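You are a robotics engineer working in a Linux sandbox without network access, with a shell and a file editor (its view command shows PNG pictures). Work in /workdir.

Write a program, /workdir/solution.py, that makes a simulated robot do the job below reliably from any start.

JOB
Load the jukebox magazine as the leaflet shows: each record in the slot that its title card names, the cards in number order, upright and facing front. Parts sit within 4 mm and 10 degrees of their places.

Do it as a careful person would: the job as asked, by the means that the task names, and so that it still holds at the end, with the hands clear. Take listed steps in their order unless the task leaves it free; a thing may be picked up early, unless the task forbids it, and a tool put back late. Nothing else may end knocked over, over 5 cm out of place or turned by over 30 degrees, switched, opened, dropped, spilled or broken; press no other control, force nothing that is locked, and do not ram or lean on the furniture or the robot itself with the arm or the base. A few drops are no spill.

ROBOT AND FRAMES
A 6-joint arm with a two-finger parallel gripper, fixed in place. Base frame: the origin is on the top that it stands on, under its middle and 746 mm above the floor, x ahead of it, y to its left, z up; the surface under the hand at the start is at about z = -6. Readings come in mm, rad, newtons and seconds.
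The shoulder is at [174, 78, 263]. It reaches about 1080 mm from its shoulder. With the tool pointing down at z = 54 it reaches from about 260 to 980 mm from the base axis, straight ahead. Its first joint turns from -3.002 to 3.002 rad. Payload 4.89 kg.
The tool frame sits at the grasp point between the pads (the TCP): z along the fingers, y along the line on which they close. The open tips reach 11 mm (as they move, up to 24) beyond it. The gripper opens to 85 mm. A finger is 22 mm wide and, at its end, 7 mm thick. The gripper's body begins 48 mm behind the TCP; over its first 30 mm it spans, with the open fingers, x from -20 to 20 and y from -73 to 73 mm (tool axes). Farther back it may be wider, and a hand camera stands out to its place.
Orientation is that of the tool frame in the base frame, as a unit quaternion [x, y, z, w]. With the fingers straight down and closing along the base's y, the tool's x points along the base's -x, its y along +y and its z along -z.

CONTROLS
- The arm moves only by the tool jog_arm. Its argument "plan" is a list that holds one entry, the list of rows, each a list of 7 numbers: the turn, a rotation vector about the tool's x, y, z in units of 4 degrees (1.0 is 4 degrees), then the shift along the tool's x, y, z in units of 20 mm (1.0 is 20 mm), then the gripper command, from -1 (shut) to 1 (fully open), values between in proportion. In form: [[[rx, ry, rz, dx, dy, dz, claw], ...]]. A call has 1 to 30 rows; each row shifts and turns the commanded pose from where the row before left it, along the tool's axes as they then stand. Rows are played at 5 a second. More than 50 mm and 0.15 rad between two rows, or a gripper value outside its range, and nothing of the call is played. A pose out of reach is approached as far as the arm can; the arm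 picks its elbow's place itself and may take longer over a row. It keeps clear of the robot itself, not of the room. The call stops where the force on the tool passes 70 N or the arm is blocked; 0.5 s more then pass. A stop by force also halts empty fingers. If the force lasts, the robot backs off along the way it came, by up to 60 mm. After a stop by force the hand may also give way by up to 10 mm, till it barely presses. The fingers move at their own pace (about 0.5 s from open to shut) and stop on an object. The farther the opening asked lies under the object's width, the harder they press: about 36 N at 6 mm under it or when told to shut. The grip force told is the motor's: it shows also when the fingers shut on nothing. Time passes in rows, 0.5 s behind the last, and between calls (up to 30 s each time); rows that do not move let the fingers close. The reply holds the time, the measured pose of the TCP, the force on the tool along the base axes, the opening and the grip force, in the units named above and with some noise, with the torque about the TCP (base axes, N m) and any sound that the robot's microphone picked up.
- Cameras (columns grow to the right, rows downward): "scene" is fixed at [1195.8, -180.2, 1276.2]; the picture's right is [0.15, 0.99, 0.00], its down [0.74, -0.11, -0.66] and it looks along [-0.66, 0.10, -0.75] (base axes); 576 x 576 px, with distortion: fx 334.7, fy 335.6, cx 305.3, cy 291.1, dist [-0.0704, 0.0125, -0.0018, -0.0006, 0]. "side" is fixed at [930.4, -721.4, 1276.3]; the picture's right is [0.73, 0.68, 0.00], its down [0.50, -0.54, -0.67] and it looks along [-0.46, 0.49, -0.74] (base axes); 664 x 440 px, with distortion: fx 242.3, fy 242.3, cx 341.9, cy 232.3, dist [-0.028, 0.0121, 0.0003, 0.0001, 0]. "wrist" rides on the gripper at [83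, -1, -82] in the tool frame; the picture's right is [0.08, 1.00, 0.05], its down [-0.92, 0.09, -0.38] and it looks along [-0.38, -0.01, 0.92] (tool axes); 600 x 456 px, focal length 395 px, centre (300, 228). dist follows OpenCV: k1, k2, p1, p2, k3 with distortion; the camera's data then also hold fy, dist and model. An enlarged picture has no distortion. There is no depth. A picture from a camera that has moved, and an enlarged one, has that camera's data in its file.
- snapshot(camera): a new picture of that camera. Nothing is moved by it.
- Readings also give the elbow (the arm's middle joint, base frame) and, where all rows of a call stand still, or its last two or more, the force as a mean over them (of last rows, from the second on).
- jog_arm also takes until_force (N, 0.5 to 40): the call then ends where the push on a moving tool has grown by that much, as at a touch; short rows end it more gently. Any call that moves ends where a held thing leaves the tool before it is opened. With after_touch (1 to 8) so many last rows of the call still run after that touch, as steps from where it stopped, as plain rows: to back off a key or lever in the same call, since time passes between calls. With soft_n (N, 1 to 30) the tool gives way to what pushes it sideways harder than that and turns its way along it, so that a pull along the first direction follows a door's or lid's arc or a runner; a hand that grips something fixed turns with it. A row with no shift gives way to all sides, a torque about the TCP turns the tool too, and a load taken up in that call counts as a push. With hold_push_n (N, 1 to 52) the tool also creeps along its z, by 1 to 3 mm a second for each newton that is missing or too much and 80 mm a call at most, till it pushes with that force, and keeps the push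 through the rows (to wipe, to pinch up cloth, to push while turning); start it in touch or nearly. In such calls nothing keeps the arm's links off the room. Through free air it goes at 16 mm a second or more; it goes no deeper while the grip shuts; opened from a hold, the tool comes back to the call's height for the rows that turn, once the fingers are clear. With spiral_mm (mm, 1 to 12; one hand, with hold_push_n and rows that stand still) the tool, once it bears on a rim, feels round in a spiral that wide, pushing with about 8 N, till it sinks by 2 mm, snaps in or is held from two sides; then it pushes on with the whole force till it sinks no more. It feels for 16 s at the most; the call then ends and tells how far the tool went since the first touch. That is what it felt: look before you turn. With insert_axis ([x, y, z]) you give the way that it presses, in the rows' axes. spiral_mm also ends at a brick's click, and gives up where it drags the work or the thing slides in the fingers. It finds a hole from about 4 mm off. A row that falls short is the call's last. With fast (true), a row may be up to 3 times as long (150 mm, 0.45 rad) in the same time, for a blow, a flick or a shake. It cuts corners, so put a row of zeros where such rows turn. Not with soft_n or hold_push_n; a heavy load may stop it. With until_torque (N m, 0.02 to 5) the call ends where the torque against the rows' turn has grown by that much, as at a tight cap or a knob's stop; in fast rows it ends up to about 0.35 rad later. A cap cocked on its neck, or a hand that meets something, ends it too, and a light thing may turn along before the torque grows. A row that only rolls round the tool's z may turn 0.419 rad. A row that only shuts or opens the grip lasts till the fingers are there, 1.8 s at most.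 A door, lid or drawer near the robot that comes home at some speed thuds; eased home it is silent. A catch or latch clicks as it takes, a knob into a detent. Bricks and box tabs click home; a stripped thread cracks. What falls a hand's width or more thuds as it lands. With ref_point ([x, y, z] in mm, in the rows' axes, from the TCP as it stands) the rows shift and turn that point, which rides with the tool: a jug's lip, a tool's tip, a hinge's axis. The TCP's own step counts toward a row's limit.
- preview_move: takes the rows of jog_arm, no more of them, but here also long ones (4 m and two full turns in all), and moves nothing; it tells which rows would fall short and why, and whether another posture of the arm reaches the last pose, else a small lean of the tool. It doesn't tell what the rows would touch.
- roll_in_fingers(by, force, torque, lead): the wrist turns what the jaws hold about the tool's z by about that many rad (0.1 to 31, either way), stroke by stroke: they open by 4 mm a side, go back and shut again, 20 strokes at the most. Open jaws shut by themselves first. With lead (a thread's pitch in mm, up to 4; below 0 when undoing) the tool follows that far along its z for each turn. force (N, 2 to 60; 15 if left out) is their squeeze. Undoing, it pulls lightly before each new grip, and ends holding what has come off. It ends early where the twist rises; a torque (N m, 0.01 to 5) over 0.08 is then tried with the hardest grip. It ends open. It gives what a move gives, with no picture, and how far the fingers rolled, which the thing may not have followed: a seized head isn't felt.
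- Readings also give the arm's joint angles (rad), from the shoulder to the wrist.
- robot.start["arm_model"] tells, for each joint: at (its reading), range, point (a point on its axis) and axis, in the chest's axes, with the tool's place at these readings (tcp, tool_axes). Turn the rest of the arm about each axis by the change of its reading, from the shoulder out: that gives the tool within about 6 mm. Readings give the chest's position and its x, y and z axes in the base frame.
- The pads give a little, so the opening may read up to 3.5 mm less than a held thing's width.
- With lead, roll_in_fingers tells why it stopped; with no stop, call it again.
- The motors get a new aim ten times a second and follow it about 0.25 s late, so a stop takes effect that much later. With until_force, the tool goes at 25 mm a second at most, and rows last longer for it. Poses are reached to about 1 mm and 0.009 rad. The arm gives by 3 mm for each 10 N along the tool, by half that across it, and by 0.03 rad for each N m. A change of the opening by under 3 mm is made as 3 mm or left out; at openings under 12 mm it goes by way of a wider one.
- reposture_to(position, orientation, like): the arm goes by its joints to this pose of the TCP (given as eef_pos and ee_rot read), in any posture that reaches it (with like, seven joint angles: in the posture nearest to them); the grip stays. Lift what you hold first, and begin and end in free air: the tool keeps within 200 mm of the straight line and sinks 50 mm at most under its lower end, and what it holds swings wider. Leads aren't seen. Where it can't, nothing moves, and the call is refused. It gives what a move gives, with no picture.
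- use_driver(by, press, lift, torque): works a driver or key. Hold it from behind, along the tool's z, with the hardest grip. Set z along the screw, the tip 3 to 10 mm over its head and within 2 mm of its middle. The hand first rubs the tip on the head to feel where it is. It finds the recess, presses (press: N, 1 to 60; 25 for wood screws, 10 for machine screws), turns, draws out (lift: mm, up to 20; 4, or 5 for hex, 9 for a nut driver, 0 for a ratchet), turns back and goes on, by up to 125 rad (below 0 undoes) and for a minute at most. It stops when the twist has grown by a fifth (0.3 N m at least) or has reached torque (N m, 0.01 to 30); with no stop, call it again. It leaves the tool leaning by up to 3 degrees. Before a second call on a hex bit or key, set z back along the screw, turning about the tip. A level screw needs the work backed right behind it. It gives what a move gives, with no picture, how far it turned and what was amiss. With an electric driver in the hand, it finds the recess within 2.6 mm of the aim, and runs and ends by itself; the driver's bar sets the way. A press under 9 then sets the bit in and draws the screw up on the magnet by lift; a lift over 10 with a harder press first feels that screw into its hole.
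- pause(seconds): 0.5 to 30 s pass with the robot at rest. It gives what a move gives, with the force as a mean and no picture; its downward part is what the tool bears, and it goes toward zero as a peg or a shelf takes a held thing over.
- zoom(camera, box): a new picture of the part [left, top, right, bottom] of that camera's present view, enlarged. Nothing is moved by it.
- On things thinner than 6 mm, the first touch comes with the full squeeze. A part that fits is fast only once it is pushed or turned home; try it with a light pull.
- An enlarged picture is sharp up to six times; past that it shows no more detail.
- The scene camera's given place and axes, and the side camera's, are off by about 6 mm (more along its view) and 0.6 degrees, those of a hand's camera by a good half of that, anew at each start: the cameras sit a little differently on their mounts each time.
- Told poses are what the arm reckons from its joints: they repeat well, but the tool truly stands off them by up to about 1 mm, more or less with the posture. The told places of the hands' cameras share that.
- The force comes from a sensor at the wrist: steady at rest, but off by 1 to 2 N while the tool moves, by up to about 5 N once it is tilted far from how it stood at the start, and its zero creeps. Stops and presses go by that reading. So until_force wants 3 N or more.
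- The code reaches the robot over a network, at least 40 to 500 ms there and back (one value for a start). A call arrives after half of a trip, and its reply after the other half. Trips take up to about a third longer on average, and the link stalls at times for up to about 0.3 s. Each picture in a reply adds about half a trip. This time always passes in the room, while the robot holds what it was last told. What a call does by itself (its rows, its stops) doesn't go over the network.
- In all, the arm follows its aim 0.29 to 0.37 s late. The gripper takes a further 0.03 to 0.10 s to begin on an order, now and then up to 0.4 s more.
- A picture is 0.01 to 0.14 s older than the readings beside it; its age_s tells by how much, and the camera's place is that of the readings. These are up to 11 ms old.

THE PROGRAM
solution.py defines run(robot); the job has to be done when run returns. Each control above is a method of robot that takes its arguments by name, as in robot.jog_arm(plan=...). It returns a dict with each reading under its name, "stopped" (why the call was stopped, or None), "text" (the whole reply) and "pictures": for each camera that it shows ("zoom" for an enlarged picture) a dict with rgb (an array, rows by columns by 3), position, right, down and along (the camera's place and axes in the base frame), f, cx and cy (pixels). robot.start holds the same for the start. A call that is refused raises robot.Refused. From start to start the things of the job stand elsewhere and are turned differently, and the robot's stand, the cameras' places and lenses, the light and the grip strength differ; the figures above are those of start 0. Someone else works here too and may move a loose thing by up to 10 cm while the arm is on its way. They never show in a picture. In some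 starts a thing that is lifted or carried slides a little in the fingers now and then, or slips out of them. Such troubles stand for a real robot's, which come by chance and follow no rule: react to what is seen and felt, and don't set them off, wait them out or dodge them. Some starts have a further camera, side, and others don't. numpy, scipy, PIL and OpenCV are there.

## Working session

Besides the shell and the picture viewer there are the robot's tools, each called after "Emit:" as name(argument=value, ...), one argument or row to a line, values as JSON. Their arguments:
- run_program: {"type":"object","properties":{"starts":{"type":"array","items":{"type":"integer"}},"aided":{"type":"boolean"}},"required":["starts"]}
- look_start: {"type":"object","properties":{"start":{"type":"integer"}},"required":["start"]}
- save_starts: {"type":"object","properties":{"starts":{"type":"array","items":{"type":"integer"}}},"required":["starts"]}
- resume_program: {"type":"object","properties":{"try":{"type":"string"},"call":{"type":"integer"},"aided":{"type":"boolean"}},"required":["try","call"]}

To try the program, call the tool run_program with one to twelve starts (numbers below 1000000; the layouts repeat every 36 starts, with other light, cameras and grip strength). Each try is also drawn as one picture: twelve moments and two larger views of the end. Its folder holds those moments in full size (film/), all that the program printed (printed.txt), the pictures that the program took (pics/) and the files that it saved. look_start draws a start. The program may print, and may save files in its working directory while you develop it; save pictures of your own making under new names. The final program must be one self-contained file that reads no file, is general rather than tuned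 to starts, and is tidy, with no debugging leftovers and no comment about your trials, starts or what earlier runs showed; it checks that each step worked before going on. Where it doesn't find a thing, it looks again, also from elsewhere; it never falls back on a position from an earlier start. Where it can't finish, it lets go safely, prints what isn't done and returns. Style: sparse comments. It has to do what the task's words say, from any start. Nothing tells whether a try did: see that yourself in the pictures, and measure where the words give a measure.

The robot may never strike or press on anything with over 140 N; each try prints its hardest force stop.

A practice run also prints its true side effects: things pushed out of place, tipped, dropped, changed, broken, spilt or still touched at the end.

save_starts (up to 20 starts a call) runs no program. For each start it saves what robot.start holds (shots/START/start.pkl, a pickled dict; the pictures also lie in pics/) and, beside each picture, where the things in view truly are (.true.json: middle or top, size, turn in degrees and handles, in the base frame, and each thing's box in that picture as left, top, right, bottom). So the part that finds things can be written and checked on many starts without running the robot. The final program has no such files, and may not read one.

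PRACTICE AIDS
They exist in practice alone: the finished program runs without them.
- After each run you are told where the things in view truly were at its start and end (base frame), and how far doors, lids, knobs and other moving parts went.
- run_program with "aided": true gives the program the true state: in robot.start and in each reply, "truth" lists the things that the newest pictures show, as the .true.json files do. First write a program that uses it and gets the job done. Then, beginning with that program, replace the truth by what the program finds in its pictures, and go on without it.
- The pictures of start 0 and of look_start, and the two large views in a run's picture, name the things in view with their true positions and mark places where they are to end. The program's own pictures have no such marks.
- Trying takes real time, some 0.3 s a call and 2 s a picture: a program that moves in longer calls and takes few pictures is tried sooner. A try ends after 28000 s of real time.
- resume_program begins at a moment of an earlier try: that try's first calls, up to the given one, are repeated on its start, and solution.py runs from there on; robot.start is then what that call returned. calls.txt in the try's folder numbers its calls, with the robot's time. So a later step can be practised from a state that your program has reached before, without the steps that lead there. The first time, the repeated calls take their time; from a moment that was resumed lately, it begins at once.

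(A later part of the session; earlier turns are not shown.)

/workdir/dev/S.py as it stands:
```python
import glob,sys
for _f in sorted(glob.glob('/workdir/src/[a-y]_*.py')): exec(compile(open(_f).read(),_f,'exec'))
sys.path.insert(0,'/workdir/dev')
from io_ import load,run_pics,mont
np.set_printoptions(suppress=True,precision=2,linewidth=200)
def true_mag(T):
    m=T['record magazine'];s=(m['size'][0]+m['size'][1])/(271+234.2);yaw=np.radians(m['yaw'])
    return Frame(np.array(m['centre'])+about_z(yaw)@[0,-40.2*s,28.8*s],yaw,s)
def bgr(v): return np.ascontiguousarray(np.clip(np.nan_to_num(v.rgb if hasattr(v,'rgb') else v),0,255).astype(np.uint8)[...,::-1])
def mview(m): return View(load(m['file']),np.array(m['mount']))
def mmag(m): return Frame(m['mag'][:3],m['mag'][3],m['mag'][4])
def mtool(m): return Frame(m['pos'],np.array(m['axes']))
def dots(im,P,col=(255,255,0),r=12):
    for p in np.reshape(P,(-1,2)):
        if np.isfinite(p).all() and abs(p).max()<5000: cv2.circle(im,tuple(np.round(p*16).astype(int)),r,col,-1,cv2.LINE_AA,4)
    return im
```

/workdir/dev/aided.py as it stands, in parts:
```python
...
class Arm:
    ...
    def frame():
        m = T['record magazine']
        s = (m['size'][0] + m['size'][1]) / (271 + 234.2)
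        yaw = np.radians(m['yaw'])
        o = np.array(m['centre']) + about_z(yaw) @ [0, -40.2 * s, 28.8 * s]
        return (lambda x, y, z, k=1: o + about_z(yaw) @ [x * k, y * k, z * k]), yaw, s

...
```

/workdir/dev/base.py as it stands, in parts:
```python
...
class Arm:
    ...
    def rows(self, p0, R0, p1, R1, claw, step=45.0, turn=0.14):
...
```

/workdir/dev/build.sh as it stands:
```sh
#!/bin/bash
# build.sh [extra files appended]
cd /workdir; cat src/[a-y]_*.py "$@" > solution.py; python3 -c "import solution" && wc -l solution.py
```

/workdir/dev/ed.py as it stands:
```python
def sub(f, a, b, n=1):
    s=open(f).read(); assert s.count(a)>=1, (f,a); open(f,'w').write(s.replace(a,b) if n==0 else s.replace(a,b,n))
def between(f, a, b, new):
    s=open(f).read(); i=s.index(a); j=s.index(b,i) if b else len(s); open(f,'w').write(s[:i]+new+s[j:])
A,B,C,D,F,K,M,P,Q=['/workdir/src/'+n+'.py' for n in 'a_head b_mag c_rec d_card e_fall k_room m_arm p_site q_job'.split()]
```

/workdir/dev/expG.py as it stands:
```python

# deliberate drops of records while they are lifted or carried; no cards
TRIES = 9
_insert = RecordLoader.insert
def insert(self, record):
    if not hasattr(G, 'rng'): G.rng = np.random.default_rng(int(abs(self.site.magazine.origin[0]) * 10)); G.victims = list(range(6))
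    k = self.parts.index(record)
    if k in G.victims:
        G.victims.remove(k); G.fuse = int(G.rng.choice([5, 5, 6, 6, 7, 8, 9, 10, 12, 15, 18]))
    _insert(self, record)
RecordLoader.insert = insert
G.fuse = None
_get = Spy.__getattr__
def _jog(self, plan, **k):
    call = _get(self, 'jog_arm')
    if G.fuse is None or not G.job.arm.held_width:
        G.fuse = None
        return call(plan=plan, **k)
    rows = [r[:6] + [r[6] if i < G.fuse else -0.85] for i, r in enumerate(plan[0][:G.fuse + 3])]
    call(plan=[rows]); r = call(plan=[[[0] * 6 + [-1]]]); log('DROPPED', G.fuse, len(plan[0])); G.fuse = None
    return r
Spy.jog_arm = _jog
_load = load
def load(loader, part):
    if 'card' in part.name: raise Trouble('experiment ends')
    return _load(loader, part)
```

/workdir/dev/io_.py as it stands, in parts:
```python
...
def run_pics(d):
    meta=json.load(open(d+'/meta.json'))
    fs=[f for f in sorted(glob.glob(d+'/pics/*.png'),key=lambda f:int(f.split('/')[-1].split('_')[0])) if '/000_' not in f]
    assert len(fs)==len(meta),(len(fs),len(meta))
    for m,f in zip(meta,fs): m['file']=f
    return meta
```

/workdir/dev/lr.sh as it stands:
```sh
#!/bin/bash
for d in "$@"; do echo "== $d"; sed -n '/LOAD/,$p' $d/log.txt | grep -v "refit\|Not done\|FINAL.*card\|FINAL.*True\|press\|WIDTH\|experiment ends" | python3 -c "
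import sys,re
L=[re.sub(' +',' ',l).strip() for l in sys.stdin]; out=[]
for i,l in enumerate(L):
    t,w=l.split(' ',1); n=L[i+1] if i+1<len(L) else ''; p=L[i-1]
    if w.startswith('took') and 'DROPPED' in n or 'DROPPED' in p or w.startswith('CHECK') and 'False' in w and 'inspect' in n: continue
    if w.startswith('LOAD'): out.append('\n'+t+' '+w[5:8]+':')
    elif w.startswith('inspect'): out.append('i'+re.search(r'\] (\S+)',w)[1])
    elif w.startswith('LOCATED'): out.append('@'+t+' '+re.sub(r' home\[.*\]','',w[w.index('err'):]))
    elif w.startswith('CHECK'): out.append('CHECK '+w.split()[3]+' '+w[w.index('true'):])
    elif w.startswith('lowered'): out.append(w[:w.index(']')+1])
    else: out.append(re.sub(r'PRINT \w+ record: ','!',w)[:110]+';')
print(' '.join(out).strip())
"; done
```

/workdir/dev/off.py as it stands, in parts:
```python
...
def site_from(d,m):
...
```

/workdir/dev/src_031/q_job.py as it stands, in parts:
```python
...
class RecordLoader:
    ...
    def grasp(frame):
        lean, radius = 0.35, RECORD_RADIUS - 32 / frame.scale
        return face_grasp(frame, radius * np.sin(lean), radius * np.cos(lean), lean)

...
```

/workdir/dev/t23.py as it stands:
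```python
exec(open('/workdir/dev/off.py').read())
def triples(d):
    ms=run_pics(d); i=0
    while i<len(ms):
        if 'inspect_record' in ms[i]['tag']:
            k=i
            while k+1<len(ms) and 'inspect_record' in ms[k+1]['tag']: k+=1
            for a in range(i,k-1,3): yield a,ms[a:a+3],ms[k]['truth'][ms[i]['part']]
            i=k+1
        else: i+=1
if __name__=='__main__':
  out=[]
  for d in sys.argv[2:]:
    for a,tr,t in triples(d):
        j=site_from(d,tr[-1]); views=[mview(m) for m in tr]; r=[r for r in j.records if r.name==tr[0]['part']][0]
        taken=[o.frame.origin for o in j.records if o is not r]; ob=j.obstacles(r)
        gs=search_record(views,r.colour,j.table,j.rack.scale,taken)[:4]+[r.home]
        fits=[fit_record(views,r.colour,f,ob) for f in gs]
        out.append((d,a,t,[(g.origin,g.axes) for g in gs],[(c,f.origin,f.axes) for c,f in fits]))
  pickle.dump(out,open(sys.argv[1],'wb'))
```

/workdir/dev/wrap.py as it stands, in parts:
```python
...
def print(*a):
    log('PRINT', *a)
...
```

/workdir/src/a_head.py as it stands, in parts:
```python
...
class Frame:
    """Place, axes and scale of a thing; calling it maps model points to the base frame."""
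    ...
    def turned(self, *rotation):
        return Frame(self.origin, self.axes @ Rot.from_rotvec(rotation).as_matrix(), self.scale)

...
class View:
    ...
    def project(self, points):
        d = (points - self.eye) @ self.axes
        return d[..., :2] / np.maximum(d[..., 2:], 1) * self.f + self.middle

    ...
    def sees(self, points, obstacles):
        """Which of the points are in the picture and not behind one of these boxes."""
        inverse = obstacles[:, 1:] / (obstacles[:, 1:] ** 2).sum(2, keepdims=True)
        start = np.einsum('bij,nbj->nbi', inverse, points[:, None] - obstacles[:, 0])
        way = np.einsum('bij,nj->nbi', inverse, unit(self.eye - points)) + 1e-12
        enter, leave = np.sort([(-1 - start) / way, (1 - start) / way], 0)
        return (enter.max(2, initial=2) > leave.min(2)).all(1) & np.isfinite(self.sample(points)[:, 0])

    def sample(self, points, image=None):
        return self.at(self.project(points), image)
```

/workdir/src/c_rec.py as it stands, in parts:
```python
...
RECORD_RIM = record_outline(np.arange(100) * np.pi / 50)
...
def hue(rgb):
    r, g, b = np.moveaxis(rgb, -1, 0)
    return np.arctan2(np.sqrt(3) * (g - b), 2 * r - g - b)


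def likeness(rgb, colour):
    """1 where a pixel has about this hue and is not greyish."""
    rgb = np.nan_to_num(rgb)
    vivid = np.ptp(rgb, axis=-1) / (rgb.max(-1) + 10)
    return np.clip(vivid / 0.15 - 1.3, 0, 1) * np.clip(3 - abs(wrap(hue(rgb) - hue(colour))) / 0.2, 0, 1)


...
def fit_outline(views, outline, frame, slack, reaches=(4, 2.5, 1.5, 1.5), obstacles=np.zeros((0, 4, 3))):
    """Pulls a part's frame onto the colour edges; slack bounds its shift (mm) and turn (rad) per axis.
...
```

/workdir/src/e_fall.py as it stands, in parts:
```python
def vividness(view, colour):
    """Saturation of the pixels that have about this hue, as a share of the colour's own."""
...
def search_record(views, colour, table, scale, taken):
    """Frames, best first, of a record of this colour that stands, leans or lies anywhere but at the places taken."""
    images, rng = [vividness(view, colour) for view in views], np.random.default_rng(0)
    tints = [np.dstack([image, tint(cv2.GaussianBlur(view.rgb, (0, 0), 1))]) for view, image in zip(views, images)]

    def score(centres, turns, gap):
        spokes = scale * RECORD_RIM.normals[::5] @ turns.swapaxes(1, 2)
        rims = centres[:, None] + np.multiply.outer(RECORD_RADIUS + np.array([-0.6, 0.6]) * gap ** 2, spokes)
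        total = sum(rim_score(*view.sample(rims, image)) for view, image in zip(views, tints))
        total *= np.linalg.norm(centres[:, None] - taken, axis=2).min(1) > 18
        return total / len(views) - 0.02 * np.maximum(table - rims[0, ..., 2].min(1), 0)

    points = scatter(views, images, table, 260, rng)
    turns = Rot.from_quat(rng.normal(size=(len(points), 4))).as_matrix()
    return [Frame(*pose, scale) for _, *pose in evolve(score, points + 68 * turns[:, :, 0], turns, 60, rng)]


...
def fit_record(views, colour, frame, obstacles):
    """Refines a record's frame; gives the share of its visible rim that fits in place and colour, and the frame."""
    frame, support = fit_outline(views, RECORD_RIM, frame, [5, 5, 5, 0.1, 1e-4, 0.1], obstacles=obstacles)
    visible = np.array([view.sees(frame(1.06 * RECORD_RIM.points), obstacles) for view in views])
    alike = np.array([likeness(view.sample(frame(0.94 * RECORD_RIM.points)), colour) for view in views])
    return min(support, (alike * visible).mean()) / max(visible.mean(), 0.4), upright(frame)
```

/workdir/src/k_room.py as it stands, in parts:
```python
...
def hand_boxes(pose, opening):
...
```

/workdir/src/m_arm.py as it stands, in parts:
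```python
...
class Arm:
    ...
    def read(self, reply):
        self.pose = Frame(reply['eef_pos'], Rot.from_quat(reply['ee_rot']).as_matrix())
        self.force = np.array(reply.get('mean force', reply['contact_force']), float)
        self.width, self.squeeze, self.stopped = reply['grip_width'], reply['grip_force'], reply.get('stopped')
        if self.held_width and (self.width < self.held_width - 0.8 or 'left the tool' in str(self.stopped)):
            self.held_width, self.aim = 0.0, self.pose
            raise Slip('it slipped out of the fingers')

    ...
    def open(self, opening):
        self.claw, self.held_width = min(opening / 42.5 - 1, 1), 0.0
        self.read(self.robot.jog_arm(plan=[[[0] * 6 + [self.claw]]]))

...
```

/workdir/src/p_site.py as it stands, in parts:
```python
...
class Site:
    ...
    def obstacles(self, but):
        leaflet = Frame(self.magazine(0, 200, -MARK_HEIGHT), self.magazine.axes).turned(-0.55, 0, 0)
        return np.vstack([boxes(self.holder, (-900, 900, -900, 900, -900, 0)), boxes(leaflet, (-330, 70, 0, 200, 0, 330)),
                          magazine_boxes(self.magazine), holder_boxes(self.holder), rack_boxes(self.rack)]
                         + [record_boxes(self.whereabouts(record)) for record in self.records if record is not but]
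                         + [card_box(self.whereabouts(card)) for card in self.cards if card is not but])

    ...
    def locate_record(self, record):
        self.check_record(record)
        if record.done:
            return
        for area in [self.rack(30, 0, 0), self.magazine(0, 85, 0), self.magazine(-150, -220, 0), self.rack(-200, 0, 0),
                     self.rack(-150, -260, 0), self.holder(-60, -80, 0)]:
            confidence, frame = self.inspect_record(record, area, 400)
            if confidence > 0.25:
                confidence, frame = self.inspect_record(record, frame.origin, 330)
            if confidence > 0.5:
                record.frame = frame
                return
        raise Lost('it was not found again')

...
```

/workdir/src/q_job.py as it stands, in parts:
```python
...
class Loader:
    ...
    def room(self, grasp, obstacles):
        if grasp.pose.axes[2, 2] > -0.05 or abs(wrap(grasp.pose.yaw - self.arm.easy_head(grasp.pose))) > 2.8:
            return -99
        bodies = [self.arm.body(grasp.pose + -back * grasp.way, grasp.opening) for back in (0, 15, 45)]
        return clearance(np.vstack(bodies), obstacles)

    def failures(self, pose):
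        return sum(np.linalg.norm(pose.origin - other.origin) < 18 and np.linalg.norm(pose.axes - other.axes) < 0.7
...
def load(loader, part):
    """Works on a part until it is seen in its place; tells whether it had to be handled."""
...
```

```bash
cd /workdir && export OMP_NUM_THREADS=1 && cat > dev/t24.py <<'E'
exec(open('/workdir/dev/off.py').read())
np.set_printoptions(precision=2)
D=pickle.load(open('/tmp/d1.pkl','rb'))+pickle.load(open('/tmp/d2.pkl','rb')); MS={}
for d,a,t,gs,fits in D:
    ms=MS.setdefault(d,None) or run_pics(d); MS[d]=ms; tr=ms[a:a+3]
    j=site_from(d,tr[-1]); views=[mview(m) for m in tr]; r=[r for r in j.records if r.name==tr[0]['part']][0]; ob=j.obstacles(r)
    inview=sum(np.isfinite(v.sample(np.array([t['centre']]))[0,0]) for v in views)
    taken=[o.frame.origin for o in j.records if o is not r]
    F=[(c,np.linalg.norm(o-t['centre'])) for c,o,x in fits if np.linalg.norm(o-taken,axis=1).min()>18]
    good=max([c for c,e in F if e<6],default=-1); bad=max([(c,e) for c,e in F if e>=6],default=(-1,0))
    if good<0.65 and inview>=2 or bad[0]>0.3: print(d[5:],a,r.name[:3],'inview',inview,'good %.2f bad %.2f (%.0f)'%(good,*bad),'tilt',t['tilt'],'z %.0f'%t['centre'][2])
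print(len(D))
E
python3 dev/t24.py
```

```text
032_start0 46 yel inview 0 good -1.00 bad 0.30 (3913) tilt 173 z -735
032_start10 30 red inview 0 good -1.00 bad 0.38 (397) tilt 0 z 65
033_start0 30 yel inview 2 good -1.00 bad 0.23 (1117) tilt 180 z -745
033_start0 39 yel inview 2 good -1.00 bad 0.21 (1061) tilt 180 z -745
033_start0 69 ora inview 2 good -1.00 bad 0.27 (1481) tilt 180 z -745
033_start0 72 ora inview 1 good -1.00 bad 0.31 (1332) tilt 180 z -745
033_start0 75 ora inview 2 good -1.00 bad 0.28 (1578) tilt 180 z -745
033_start0 78 ora inview 1 good -1.00 bad 0.31 (1598) tilt 180 z -745
033_start0 81 ora inview 2 good -1.00 bad 0.27 (1503) tilt 180 z -745
033_start0 84 ora inview 2 good -1.00 bad 0.29 (1576) tilt 180 z -745
033_start0 87 ora inview 2 good -1.00 bad 0.13 (1087) tilt 180 z -745
033_start0 90 ora inview 2 good -1.00 bad 0.14 (1734) tilt 180 z -745
033_start0 93 ora inview 2 good -1.00 bad 0.30 (1757) tilt 180 z -745
033_start10 23 yel inview 3 good 0.91 bad 0.34 (7) tilt 87 z 102
033_start10 56 ora inview 2 good -1.00 bad 0.17 (1308) tilt 0 z -739
033_start10 59 ora inview 2 good -1.00 bad 0.07 (1307) tilt 0 z -739
033_start10 62 ora inview 3 good -1.00 bad 0.33 (1442) tilt 0 z -739
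033_start10 65 ora inview 2 good -1.00 bad 0.10 (1309) tilt 0 z -739
033_start10 68 ora inview 3 good -1.00 bad 0.14 (1058) tilt 0 z -739
033_start10 71 ora inview 3 good -1.00 bad 0.17 (1367) tilt 0 z -739
033_start10 74 ora inview 2 good -1.00 bad 0.27 (1743) tilt 0 z -739
033_start10 77 ora inview 2 good -1.00 bad 0.20 (1752) tilt 0 z -739
038_start27 23 yel inview 2 good -1.00 bad 0.35 (1430) tilt 180 z -748
038_start27 26 yel inview 1 good -1.00 bad 0.45 (1425) tilt 180 z -748
038_start27 32 yel inview 2 good -1.00 bad 0.16 (1402) tilt 180 z -748
038_start27 35 yel inview 2 good -1.00 bad 0.45 (1413) tilt 180 z -748
038_start27 38 yel inview 1 good -1.00 bad 0.47 (1428) tilt 180 z -748
038_start27 41 yel inview 2 good -1.00 bad 0.07 (1386) tilt 180 z -748
038_start27 93 pur inview 3 good 0.59 bad 0.09 (138) tilt 117 z 99
038_start27 96 pur inview 3 good 0.53 bad 0.09 (139) tilt 117 z 99
033_start21 124 ora inview 0 good 0.62 bad 0.41 (64) tilt 1 z -7
038_start21 12 red inview 3 good 0.88 bad 0.42 (7) tilt 87 z 98
038_start21 23 yel inview 0 good -1.00 bad 0.42 (1801) tilt 0 z -748
038_start21 35 yel inview 0 good -1.00 bad 0.35 (1805) tilt 0 z -748
038_start3 12 red inview 2 good -1.00 bad 0.29 (1330) tilt 0 z -745
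038_start3 15 red inview 2 good -1.00 bad 0.26 (1325) tilt 0 z -745
038_start3 18 red inview 2 good -1.00 bad 0.20 (1422) tilt 0 z -745
038_start3 21 red inview 2 good -1.00 bad 0.32 (1328) tilt 0 z -745
038_start3 24 red inview 2 good -1.00 bad 0.25 (1328) tilt 0 z -745
038_start3 27 red inview 2 good -1.00 bad 0.22 (1338) tilt 0 z -745
038_start3 30 red inview 2 good -1.00 bad 0.11 (1358) tilt 0 z -745
038_start3 33 red inview 2 good -1.00 bad 0.21 (1332) tilt 0 z -745
038_start3 44 yel inview 2 good -1.00 bad 0.22 (216) tilt 178 z -2
038_start3 47 yel inview 3 good -1.00 bad 0.09 (215) tilt 178 z -2
038_start3 53 yel inview 2 good -1.00 bad 0.09 (215) tilt 178 z -2
038_start3 56 yel inview 2 good -1.00 bad 0.21 (443) tilt 178 z -2
038_start3 61 gre inview 3 good 0.60 bad -1.00 (0) tilt 93 z 103
038_start3 64 gre inview 3 good 0.48 bad 0.21 (6) tilt 93 z 103
038_start3 67 gre inview 3 good 0.45 bad 0.30 (20) tilt 93 z 103
038_start3 70 gre inview 3 good 0.46 bad -1.00 (0) tilt 93 z 103
038_start3 73 gre inview 1 good -1.00 bad 0.39 (21) tilt 93 z 103
038_start3 76 gre inview 3 good 0.40 bad -1.00 (0) tilt 93 z 103
038_start3 79 gre inview 2 good 0.59 bad 0.54 (19) tilt 93 z 103
038_start3 82 gre inview 3 good 0.47 bad -1.00 (0) tilt 93 z 103
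038_start3 85 gre inview 2 good 0.37 bad 0.26 (49) tilt 93 z 103
038_start3 88 gre inview 3 good 0.47 bad -1.00 (0) tilt 93 z 103
038_start3 110 ora inview 2 good -1.00 bad 0.20 (187) tilt 173 z 9
209
```

```bash
cd /workdir && export OMP_NUM_THREADS=1 && cat > dev/t25.py <<'E'
exec(open('/workdir/dev/off.py').read())
np.set_printoptions(precision=2)
D=pickle.load(open('/tmp/d1.pkl','rb'))+pickle.load(open('/tmp/d2.pkl','rb')); rows=[]
want=[('runs/038_start3',47),('runs/038_start3',64),('runs/038_start27',38),('runs/038_start27',96)]
for d,a,t,gs,fits in D:
    if (d,a) not in want: continue
    tr=run_pics(d)[a:a+3]
    j=site_from(d,tr[-1]); views=[mview(m) for m in tr]; r=[r for r in j.records if r.name==tr[0]['part']][0]; ob=j.obstacles(r)
    c,o,x=max(fits,key=lambda f:f[0]); f=Frame(o,x,j.rack.scale)
    if a==47: f=Frame(t['centre'],0.,j.rack.scale).turned(np.pi/2,0,0)
    f,sup=fit_outline(views, RECORD_RIM, f, [5, 5, 5, 0.1, 1e-4, 0.1], obstacles=ob)
    vis=np.array([v.sees(f(1.06*RECORD_RIM.points),ob) for v in views]); al=np.array([likeness(v.sample(f(0.94*RECORD_RIM.points)),r.colour) for v in views])
    print(d,a,r.name,r.colour,'hue %.2f'%hue(r.colour),'sup %.2f vis %.2f alike %.2f'%(sup,vis.mean(),(al*vis).mean()))
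    for v,s in zip(views,vis):
        if s.any():
            px=np.nanmedian(v.sample(f(0.94*RECORD_RIM.points))[s],0); print('   ',px,'hue %.2f'%hue(px))
    ims=[]
    for v,s in zip(views,vis):
        im=bgr(v); P=v.project(f(RECORD_RIM.points)); dots(im,P[s],(255,255,0),20); dots(im,P[~s],(0,0,255),20); ims.append(cv2.resize(im,(520,395)))
    rows.append(np.hstack(ims))
cv2.imwrite('/tmp/t25.png',np.vstack(rows))
E
python3 dev/t25.py
```

```text
runs/038_start27 38 yellow record [101.29  81.44  38.08] hue 0.74 sup 0.19 vis 0.40 alike 0.28
    [117.76 103.84  82.66] hue 0.64
    [139.75  67.84  26.73] hue 0.37
    [138.5   68.56  25.91] hue 0.38
runs/038_start27 96 purple record [63.2  55.34 77.46] hue -1.74 sup 0.69 vis 0.86 alike 0.44
    [53.31 33.13 65.11] hue -1.42
    [79.32 59.05 81.9 ] hue -1.15
    [70.   55.07 75.58] hue -1.31
runs/038_start3 47 yellow record [197.57 116.28  51.52] hue 0.46 sup 0.81 vis 0.99 alike 0.74
    [254.14 247.04 124.26] hue 1.00
    [254.44 225.29 112.55] hue 0.85
    [254.51 225.46 108.62] hue 0.86
runs/038_start3 64 green record [47.98 94.14 53.34] hue 2.20 sup 0.60 vis 0.63 alike 0.30
    [137.46 149.23 106.35] hue 1.32
    [63.5  94.32 54.6 ] hue 1.88
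    [41.06 80.28 45.85] hue 2.21
```

View /tmp/t25.png

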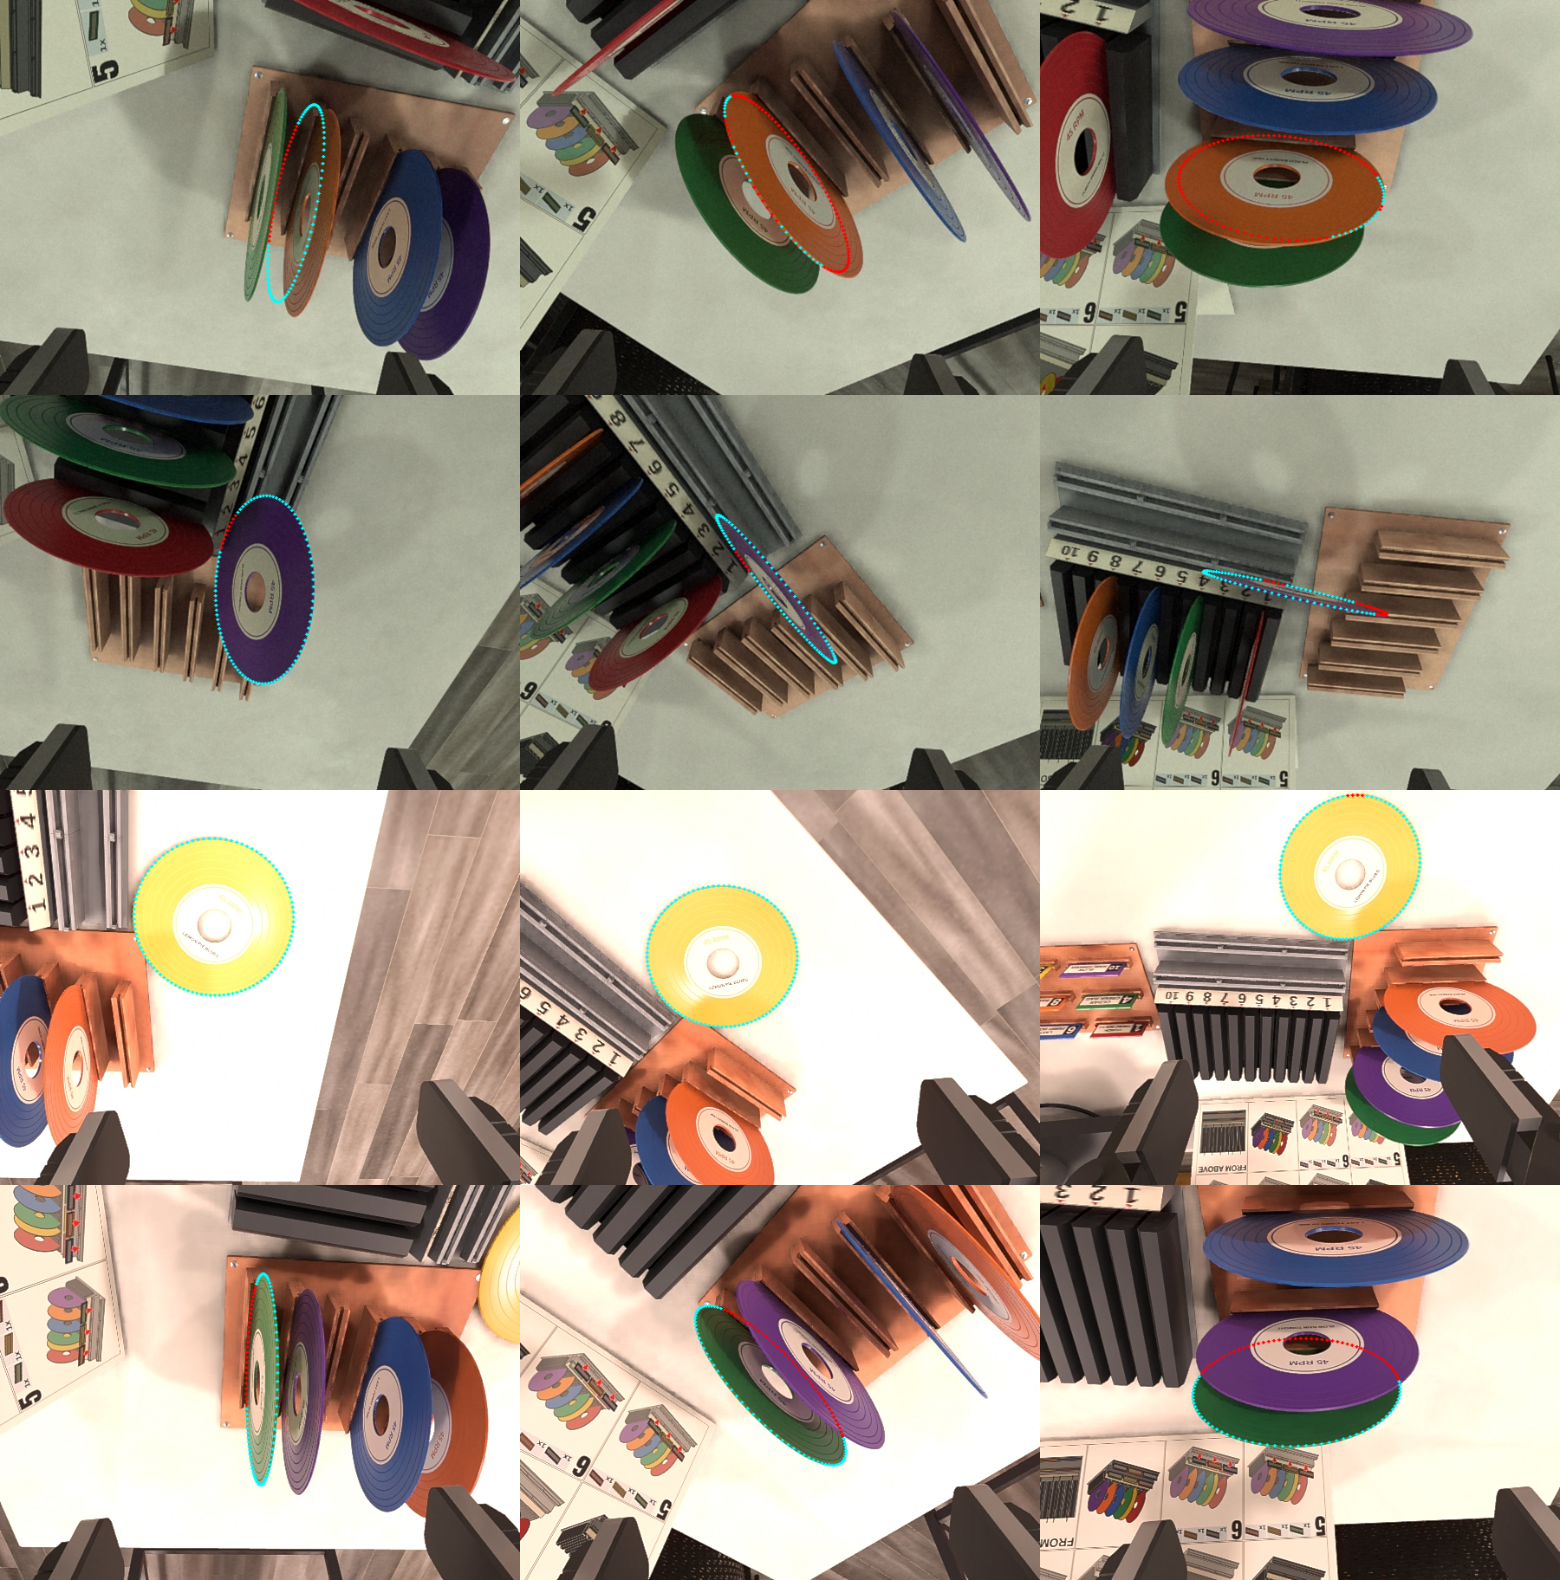

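```bash
cd /workdir && export OMP_NUM_THREADS=1 && python3 - <<'E'
exec(open('dev/ed.py').read())
sub(F,'''anywhere but at the places taken."""
    images, rng = [vividness(view, colour) for view in views], np.random.default_rng(0)
''','''anywhere but at the places taken."""
    overexposed, rng = np.minimum(2 * colour, 255), np.random.default_rng(0)
    images = [np.maximum(vividness(view, colour), vividness(view, overexposed)) for view in views]
''')
sub(F,"min(support, (alike * visible).mean()) / max(visible.mean(), 0.4)","min(support, 2 * (alike * visible).mean()) / max(visible.mean(), 0.5)")
E
python3 dev/t23.py /tmp/d1.pkl runs/032_* runs/033_start0 runs/033_start10 runs/038_start27 &
python3 dev/t23.py /tmp/d2.pkl runs/033_start21 runs/038_start21 runs/038_start3; wait
sed -i "s/if good<0.65 and inview>=2 or bad\[0\]>0.3/if good<0.75 and inview>=2 and t['centre'][2]>-100 or bad[0]>0.3/" dev/t24.py; python3 dev/t24.py
```

```text
032_start0 40 yel inview 0 good -1.00 bad 0.37 (3885) tilt 173 z -735
032_start10 30 red inview 0 good -1.00 bad 0.38 (393) tilt 0 z 65
033_start0 72 ora inview 1 good -1.00 bad 0.34 (1572) tilt 180 z -745
033_start0 93 ora inview 2 good -1.00 bad 0.30 (1757) tilt 180 z -745
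033_start10 23 yel inview 3 good 0.90 bad 0.34 (7) tilt 87 z 102
038_start27 23 yel inview 2 good -1.00 bad 0.35 (1430) tilt 180 z -748
038_start27 26 yel inview 1 good -1.00 bad 0.38 (1425) tilt 180 z -748
038_start27 35 yel inview 2 good -1.00 bad 0.37 (1413) tilt 180 z -748
038_start27 38 yel inview 1 good -1.00 bad 0.39 (1422) tilt 180 z -748
033_start21 45 yel inview 0 good -1.00 bad 0.43 (385) tilt 0 z 60
033_start21 124 ora inview 0 good -1.00 bad 0.31 (434) tilt 1 z -7
033_start21 140 ora inview 3 good 0.67 bad 0.11 (56) tilt 0 z 43
033_start21 156 ora inview 3 good 0.73 bad 0.07 (59) tilt 0 z 43
038_start21 12 red inview 3 good 0.90 bad 0.42 (7) tilt 87 z 98
038_start21 23 yel inview 0 good -1.00 bad 0.37 (1796) tilt 0 z -748
038_start21 26 yel inview 0 good -1.00 bad 0.31 (1796) tilt 0 z -748
038_start3 12 red inview 2 good -1.00 bad 0.37 (1332) tilt 0 z -745
038_start3 44 yel inview 2 good -1.00 bad 0.17 (216) tilt 178 z -2
038_start3 53 yel inview 2 good -1.00 bad 0.09 (215) tilt 178 z -2
038_start3 56 yel inview 2 good -1.00 bad 0.18 (441) tilt 178 z -2
038_start3 67 gre inview 3 good 0.59 bad 0.27 (20) tilt 93 z 103
038_start3 73 gre inview 1 good -1.00 bad 0.31 (21) tilt 93 z 103
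038_start3 76 gre inview 3 good 0.74 bad -1.00 (0) tilt 93 z 103
038_start3 79 gre inview 2 good 0.70 bad 0.53 (19) tilt 93 z 103
038_start3 85 gre inview 2 good 0.31 bad 0.21 (49) tilt 93 z 103
038_start3 110 ora inview 2 good -1.00 bad 0.17 (182) tilt 173 z 9
209
```

```bash
cd /workdir && export OMP_NUM_THREADS=1 && grep -n "overexposed" src/*.py && python3 - <<'E'
exec(open('dev/ed.py').read())
sub(P,"            if confidence > 0.5:\n","            if confidence > 0.55:\n")
sub(Q,'''for back in (0, 15, 45)]
        return''','''for back in (0, 15, 45)]
        if grasp.grip:
            bodies.append(hand_boxes(grasp.pose, grasp.width))
        return''')
E
dev/build.sh dev/wrap.py dev/expG.py
```

```text
src/e_fall.py:77:    overexposed, rng = np.minimum(2 * colour, 255), np.random.default_rng(0)
src/e_fall.py:78:    images = [np.maximum(vividness(view, colour), vividness(view, overexposed)) for view in views]
1726 solution.py
```

Emit:
run_program(
  starts=[3,21,14],
  aided=true,
)

```text
start 3: the program ran to its end; ended at 731 s after 461 calls; force stops 0; side effects: jm record3 on the floor; jm record2 was dropped, not set down; jm record4 was dropped, not set down; jm record1 was dropped, not set down; picture: runs/039_start3/film.png
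truly, at the start (base frame, mm): red record middle [278.0, -755.0, 103.0], turned 85.0 degrees; red title card middle [321.0, -268.0, 23.0], turned 85.0 degrees; yellow record middle [404.0, -798.0, 103.0], turned 85.0 degrees; yellow title card middle [448.0, -167.0, 23.0], turned 85.0 degrees; green record middle [194.0, -727.0, 103.0], turned 85.0 degrees; green title card middle [380.0, -273.0, 23.0], turned 85.0 degrees; blue record middle [320.0, -769.0, 103.0], turned 85.0 degrees; blue title card middle [330.0, -157.0, 23.0], turned 85.0 degrees; orange record middle [362.0, -784.0, 103.0], turned -95.0 degrees; orange title card middle [389.0, -162.0, 23.0], turned 85.0 degrees; purple record middle [236.0, -741.0, 103.0], turned -95.0 degrees; purple title card middle [439.0, -278.0, 23.0], turned 85.0 degrees; record magazine middle [327.0, -493.0, 28.0], turned 80.0 degrees
truly, at the end (base frame, mm): red record middle [257.0, -599.0, 103.0], turned -11.0 degrees; red title card middle [321.0, -268.0, 23.0], turned 85.0 degrees; yellow record middle [267.0, -548.0, 103.0], turned -11.0 degrees; yellow title card middle [448.0, -167.0, 23.0], turned 85.0 degrees; green record middle [271.0, -523.0, 103.0], turned -11.0 degrees; green title card middle [380.0, -273.0, 23.0], turned 85.0 degrees; blue record middle [195.0, -1801.0, -745.0], turned 62.0 degrees; blue title card middle [330.0, -157.0, 23.0], turned 85.0 degrees; orange record middle [366.0, -784.0, 103.0], turned -94.0 degrees; orange title card middle [389.0, -162.0, 23.0], turned 85.0 degrees; purple record middle [300.0, -370.0, 103.0], turned 169.0 degrees; purple title card middle [439.0, -278.0, 23.0], turned 85.0 degrees; record magazine middle [327.0, -493.0, 28.0], turned 80.0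 degrees

start 21: the program ran to its end; ended at 1287 s after 824 calls; force stops 1, the hardest at 70 N; side effects: jm record2 on the floor; picture: runs/039_start21/film.png
truly, at the start (base frame, mm): red record middle [768.0, -393.0, 98.0], turned 130.0 degrees; red title card middle [456.0, -15.0, 20.0], turned 130.0 degrees; yellow record middle [885.0, -336.0, 98.0], turned 130.0 degrees; yellow title card middle [475.0, 144.0, 20.0], turned 130.0 degrees; green record middle [688.0, -431.0, 98.0], turned 130.0 degrees; green title card middle [501.0, 23.0, 20.0], turned 130.0 degrees; blue record middle [807.0, -374.0, 98.0], turned 130.0 degrees; blue title card middle [386.0, 70.0, 20.0], turned 130.0 degrees; orange record middle [728.0, -412.0, 98.0], turned 130.0 degrees; orange title card middle [431.0, 107.0, 20.0], turned 130.0 degrees; purple record middle [846.0, -355.0, 98.0], turned 130.0 degrees; purple title card middle [545.0, 60.0, 20.0], turned 130.0 degrees
truly, at the end (base frame, mm): red record middle [623.0, -301.0, 98.0], turned 27.0 degrees; red title card middle [457.0, -14.0, 20.0], turned 130.0 degrees; yellow record middle [598.0, -253.0, 98.0], turned -152.0 degrees; yellow title card middle [475.0, 144.0, 20.0], turned 130.0 degrees; green record middle [1295.0, -1280.0, -748.0], turned 137.0 degrees; green title card middle [501.0, 23.0, 20.0], turned 130.0 degrees; blue record middle [563.0, -187.0, 98.0], turned -152.0 degrees; blue title card middle [386.0, 70.0, 20.0], turned 130.0 degrees; orange record middle [540.0, -142.0, 98.0], turned 27.0 degrees; orange title card middle [431.0, 107.0, 20.0], turned 130.0 degrees; purple record middle [516.0, -97.0, 98.0], turned 27.0 degrees; purple title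 card middle [548.0, 62.0, 20.0], turned 130.0 degrees; record magazine middle [611.0, -175.0, 25.0], turned 118.0 degrees

start 14: the program ran to its end; ended at 678 s after 381 calls; force stops 0; side effects: jm record4 was dropped, not set down; jm record3 was dropped, not set down; jm record2 was dropped, not set down; picture: runs/039_start14/film.png
truly, at the start (base frame, mm): red record middle [738.0, -437.0, 102.0], turned 128.0 degrees; red title card middle [438.0, -50.0, 22.0], turned 128.0 degrees; yellow record middle [859.0, -382.0, 102.0], turned 128.0 degrees; yellow title card middle [463.0, 111.0, 22.0], turned 128.0 degrees; green record middle [657.0, -473.0, 102.0], turned 128.0 degrees; green title card middle [485.0, -14.0, 22.0], turned 128.0 degrees; blue record middle [778.0, -418.0, 102.0], turned 128.0 degrees; blue title card middle [369.0, 38.0, 22.0], turned 128.0 degrees; orange record middle [698.0, -454.0, 102.0], turned 128.0 degrees; orange title card middle [416.0, 74.0, 22.0], turned 128.0 degrees; purple record middle [818.0, -401.0, 102.0], turned 128.0 degrees; purple title card middle [532.0, 23.0, 22.0], turned 128.0 degrees; record magazine middle [604.0, -205.0, 27.0], turned 120.0 degrees
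truly, at the end (base frame, mm): red record middle [619.0, -328.0, 101.0], turned 29.0 degrees; red title card middle [438.0, -50.0, 22.0], turned 128.0 degrees; yellow record middle [595.0, -287.0, 102.0], turned 31.0 degrees; yellow title card middle [463.0, 111.0, 22.0], turned 128.0 degrees; green record middle [581.0, -263.0, 101.0], turned 30.0 degrees; green title card middle [485.0, -14.0, 22.0], turned 128.0 degrees; blue record middle [554.0, -218.0, 102.0], turned 30.0 degrees; blue title card middle [369.0, 38.0, 22.0], turned 128.0 degrees; orange record middle [873.0, -594.0, -6.0], turned 79.0 degrees; orange title card middle [416.0, 74.0, 22.0], turned 128.0 degrees; purple record middle [795.0, -668.0, -5.0], turned 72.0 degrees; purple title card middle [532.0, 23.0, 22.0], turned 128.0 degrees
```

```bash
cd /workdir && dev/lr.sh runs/039_*
```

```text
== runs/039_start14
72.8 red: DROPPED 6 24; i0.91 i0.87 @129.5 err [ 0.9 -0.5 0.2] at [-247.6 44.8 40.2] tilt 87 yaw 7 chose (2, 180) [-0.2 0. -3.1] 24 [ 0. 0. 32.]; took 1.9 1.9 [74.8, 74.6] 2.0 [0.4 0.2 0.9] inhand [ 1. -0.2 86.9] tilt 87; lowered True [-0.5 -0.7 1.8] CHECK True true [-0.3 0.1 -0.8] tilt 90 yaw -90 
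178.5 yel: DROPPED 7 24; i0.42 i0.88 @235.8 err [ 0.1 -0.7 -0.5] at [-259.8 -85.1 41.1] tilt 93 yaw 10 chose (0, 180) [ 1.3 20. 3.3] 24 [ 0.3 0. 32. ]; took 1.9 1.9 [74.4, 74.5] 2.0 [0.5 0.6 0.1] inhand [-0.1 -0.2 84.4] tilt 93; lowered True [-0.4 -0.3 0.2] CHECK True true [-1.5 -0.3 0.1] tilt 91 yaw -89 
285.6 gre: DROPPED 9 24; i0.91 i0.92 @343.4 err [ 1.2 -0.9 -1.4] at [-237.6 119.3 41.1] tilt 93 yaw 9 chose (1, 180) [-0. 0. 2.8] 24 [ 0. 0. 32.]; took 1.9 1.9 [74.5, 74.6] 2.0 [-2.5 -1.4 0.2] inhand [ 1.3 0.2 84.4] tilt 93; lowered True [ 0.1 -0.3 0.1] CHECK True true [ 0.3 -0.3 -0.8] tilt 90 yaw -90 
392.4 blu: DROPPED 9 24; i0.94 i0.91 @449.6 err [ 0.2 -0.2 -0.5] at [-252.3 3.6 41.1] tilt 87 yaw 8 chose (0, 180) [-1.2 20. -3.2] 24 [ 0.3 0. 32. ]; took 1.9 1.9 [74.9, 75.0] 2.0 [ 0.6 -0.1 0.8] inhand [ 0. 0.5 85.1] tilt 87; lowered True [ 0.1 -0.3 1. ] CHECK True true [0.8 0.5 0.1] tilt 89 yaw -90 
498.7 ora: DROPPED 12 24; i1.00 i1.00 @556.3 err [ 16.1 -4. -35.2] at [-425.6 16.5 -25.5] tilt 157 yaw -67 chose None None None None; chose (186, 216) [58.5 0. 52.8] 23 [-0.3 0.7 15. ]; chose None None None None; !the fingers cannot get at it; 
561.7 pur: !it is no longer where it was; i0.93 i0.95 @606.5 err [-0.2 -0.4 -0.5] at [-255.7 -44.6 41.1] tilt 93 yaw 8 chose (0, 170) [ 2.5 40. 4. ] 24 [ 0.7 0. 32. ]; DROPPED 6 25; i0.99 i1.00 @666.7 err [ 0.5 -0.5 1.3] at [-459.2 102.4 -57.9] tilt 1 yaw -48 chose None None None None; chose None None None None; chose None None None None; chose None None None None; chose (64, 216) [45.2 0. 52.8] 35 [ 0.3 0.7 15. ]; chose None None None None; !the fingers cannot get at it; FINAL orange record False true [-496.2 -80.2 -99.8] tilt 180 yaw -41; FINAL purple record False true [-567.2 16.6 -98.9] tilt 1 yaw -48;
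== runs/039_start21
65.2 red: DROPPED 18 24; i0.84 i0.94 @119.6 err [ 0. -0.8 1.1] at [-57.7 -79.9 -28.3] tilt 21 yaw -37 chose None None None None; chose (205, 216) [208.2 0. -52.8] 23 [ 2.4 0.7 15. ]; chose (4, 18) [110.1 -18. -10.8] 84 None; took 74.9 74.9 [0.0, 16.7] 75.4 [0.5 0. 1.6] inhand [-0.8 55.2 8.8] tilt 21; chose (0, 13) [108.7 -0.2 0.2] 87 None; i0.18 i0.85 i0.83 @201.8 err [ 0.8 -0.6 0.4] at [102.8 71.5 4.8] tilt 0 yaw -38 chose (157, 216) [30. 0.7 52.6] 35 [ 1.4 0.7 15. ]; !the arm did not get there (stopped in row 11: the force on the tool changed by as much as was asked; the comm; i0.20 i0.88 i0.87 @266.4 err [ 0.8 -0.6 0.7] at [102.8 71.5 4.8] tilt 0 yaw -38 chose (124, 208) [80.1 0.6 53.1] 29 [ 2.1 0.7 22. ]; !the arm did not get there (stopped in row 10: the force on the tool passed its limit at 70 N (the readings ar; !the arm did not get there (out of reach); i0.20 i0.89 i0.91 @341.3 err [ 0.8 -0.5 0.8] at [119.8 71.1 4.8] tilt 0 yaw -38 chose (24, 206) [-94. -0.6 -53.1] 48 [-2.1 0.7 32. ]; took 2.1 2.1 [61.8, 55.9] 2.0 [ 0.1 -0.4 1.3] inhand [-1.6 -1. 85.1] tilt 37; lowered True [-0.4 -1.6 0.8] CHECK True true [-0.5 -0.3 -0.4] tilt 90 yaw -90 
393.2 yel: DROPPED 12 24; i0.83 i1.01 @444.7 err [0.4 0. 0.7] at [ -56.2 -121.3 -45.3] tilt 171 yaw 140 chose None None None None; chose (184, 216) [26.1 0. 52.8] 23 [ 0.7 0.7 15. ]; chose (2, 18) [-53.8 5.8 7. ] 84 None; took 75.7 75.7 [0.8, 18.5] 75.4 [-3.2 1.4 11.8] inhand [ 0.2 54.5 11.8] tilt 171; chose (1, 13) [-54.1 -0.5 0.6] 88 None; i0.44 i0.25 i0.86 i0.87 @535.0 err [ 1.3 -0.4 0.6] at [102.3 66.4 4.8] tilt 180 yaw 141 chose (32, 216) [-95.7 -0. -53.4] 48 [ 3.1 0.7 32. ]; took 2.1 2.1 [61.6, 55.7] 2.0 [-0.1 -1.1 1.1] inhand [-1. -0.6 85.7] tilt 143; lowered True [-0.9 -1.1 2.2] CHECK True true [-0.8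 -0.9 -0.4] tilt 90 yaw 89 
586.6 gre: DROPPED 6 24; i0.10 i0.07 i0.28 i0.29 i0.17 i0.04 i0.20 !it was not found again; 
704.1 blu: DROPPED 18 24; i0.80 i0.99 @759.1 err [ 0.4 -0.6 2. ] at [ -31.6 -134.1 -47.2] tilt 8 yaw -39 chose None None None None; chose (184, 216) [31.7 0. 52.8] 23 [ 0.7 0.7 15. ]; chose (6, 18) [-88.6 8.1 1.4] 84 None; took 75.1 75.1 [0.0, 16.0] 75.4 [0.5 0.1 1.5] inhand [-0.7 54.3 8.6] tilt 9; chose (1, 13) [-88.5 0. -0.1] 87 None; i0.07 i0.89 i0.89 @837.3 err [ 1. -0.4 0.6] at [103.2 70.3 4.8] tilt 0 yaw -40 chose (25, 216) [81.6 0.5 53.3] 48 [ 2.4 0.7 32. ]; took 2.1 2.1 [61.8, 56.1] 2.0 [ 0.2 -0.5 1.3] inhand [ 0.5 0.9 87.9] tilt 37; lowered True [ 0.3 -0.6 4.5] CHECK True true [-1. -0.2 -0.4] tilt 90 yaw 89 
892.5 ora: DROPPED 18 24; i0.27 i0.41 i0.29 i0.25 i0.99 i1.00 @1001.4 err [ 0.6 -0.2 1.5] at [ 46. -207.8 -59.5] tilt 0 yaw -125 chose None None None None; chose (212, 216) [27.7 0. 52.8] 23 [ 3.1 0.7 15. ]; chose (0, 36) [187.2 17.3 0.3] 81 None; took 71.5 71.5 [0.4, 17.0] 71.7 [-0.9 -1.8 5.8] inhand [ 9.4 56.5 17.2] tilt 0; chose (3, 13) [-115.6 17. -0.2] 84 None; i0.24 i0.83 i0.87 @1093.8 err [1.3 0.1 0.8] at [102.8 69.5 4.8] tilt 0 yaw -67 chose (157, 216) [18.7 0.7 52.6] 35 [ 1.4 0.7 15. ]; took 2.1 2.1 [61.6, 55.1] 2.0 [ 1.1 -0.9 2.8] inhand [ 1.3 1.1 104.4] tilt 37; lowered True [-0.2 -1.2 2.7] CHECK True true [-1.3 -0.7 -0.4] tilt 90 yaw -91 
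1145.6 pur: !it is no longer where it was; i0.96 i0.93 @1186.8 err [-0.4 -0.6 1.2] at [-254.8 -73.6 40.6] tilt 87 yaw 12 chose (0, 170) [-2.2 40.1 -3.6] 24 [ 0.7 0. 32. ]; DROPPED 6 25; i0.97 i0.92 @1241.1 err [ 0.3 -0.4 1.4] at [-254. -76.2 40.6] tilt 90 yaw 11 chose (0, 180) [-0.5 20.1 -0.5] 24 [ 0.3 0. 32. ]; took 2.1 2.1 [55.4, 56.0] 2.0 [ 0.4 -0.3 2.3] inhand [ 1. -0.4 84.8] tilt 89; lowered True [-0.9 -0.9 0.2] CHECK True true [-1.2 -0.3 -0.4] tilt 90 yaw -91 FINAL green record False true [-1188. -134.3 -799.2] tilt 180 yaw 19;
== runs/039_start3
64.4 red: DROPPED 5 24; i0.93 i0.94 @116.5 err [-1.3 -1.3 -0.4] at [-247.4 38.6 41.4] tilt 91 yaw 6 chose (2, 180) [0.3 0. 0.7] 24 [ 0. 0. 32.]; took 1.9 1.9 [86.8, 86.5] 2.0 [-0.3 -0.4 0. ] inhand [ 1.6 1. 84.6] tilt 91; lowered True [ 0.2 -0.2 -0.3] CHECK True true [-0.8 -0.1 0.4] tilt 91 yaw -90 
161.4 yel: DROPPED 6 24; i0.83 i0.94 @212.0 err [-1.9 -1.3 -0.7] at [-264.6 -84.8 41.4] tilt 92 yaw 5 chose (0, 180) [ 0.6 20. 2.4] 24 [ 0.3 0. 32. ]; took 1.9 1.9 [87.2, 86.1] 2.0 [ 2. -0.6 0.4] inhand [ 0.7 1.2 84.2] tilt 92; lowered True [-0.3 -0.5 -0.6] CHECK True true [-0.6 -0.4 0.4] tilt 90 yaw -90 
257.5 gre: DROPPED 7 24; i0.86 i0.89 @308.6 err [-1.3 -0.7 -1.1] at [-235.9 117.3 41.4] tilt 93 yaw 6 chose (2, 180) [0. 0. 3.] 24 [ 0. 0. 32.]; took 1.9 1.9 [86.8, 86.5] 2.0 [-0.9 -0.1 0.6] inhand [ 0.8 0.8 85. ] tilt 93; lowered True [-0.6 -0.8 7.4] CHECK True true [-1.1 0.3 0.4] tilt 90 yaw -90 
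352.6 blu: DROPPED 6 24; i0.00 i0.03 i0.09 i0.13 i0.03 i0.16 !it was not found again; 
456.9 ora: DROPPED 6 24; i0.29 i0.37 i0.41 i0.40 i0.75 i0.28 i0.28 i0.40 i0.95 i0.30 i0.21 !it was not found again; 
633.8 pur: took 1.9 1.9 [86.5, 86.6] 2.0 [ 0.2 -0.4 0.6] inhand [ 0.6 0.6 86.1] tilt 90; STOP load/load/insert/insert/lift/move/travel/_jog stopped in row 6: the held thing left the tool; the command; DROPPED 6 24; i0.93 i0.90 @685.9 err [-1.4 -1. -0.6] at [-241.8 84. 41.4] tilt 93 yaw -174 chose (0, 180) [-1. 20. -2.9] 24 [ 0.3 0. 32. ]; took 1.9 1.9 [86.5, 86.4] 2.0 [1.9 0.7 0.7] inhand [ 0.5 1. 84.1] tilt 93; lowered True [-0.1 0.1 5.5] CHECK True true [-0.5 0.4 0.4] tilt 91 yaw 90 FINAL blue record False true [-1228.2 -151.9 -787.2] tilt 0 yaw -17; FINAL orange record False true [-318.7 -131.6 0.4] tilt 87 yaw -173;
```

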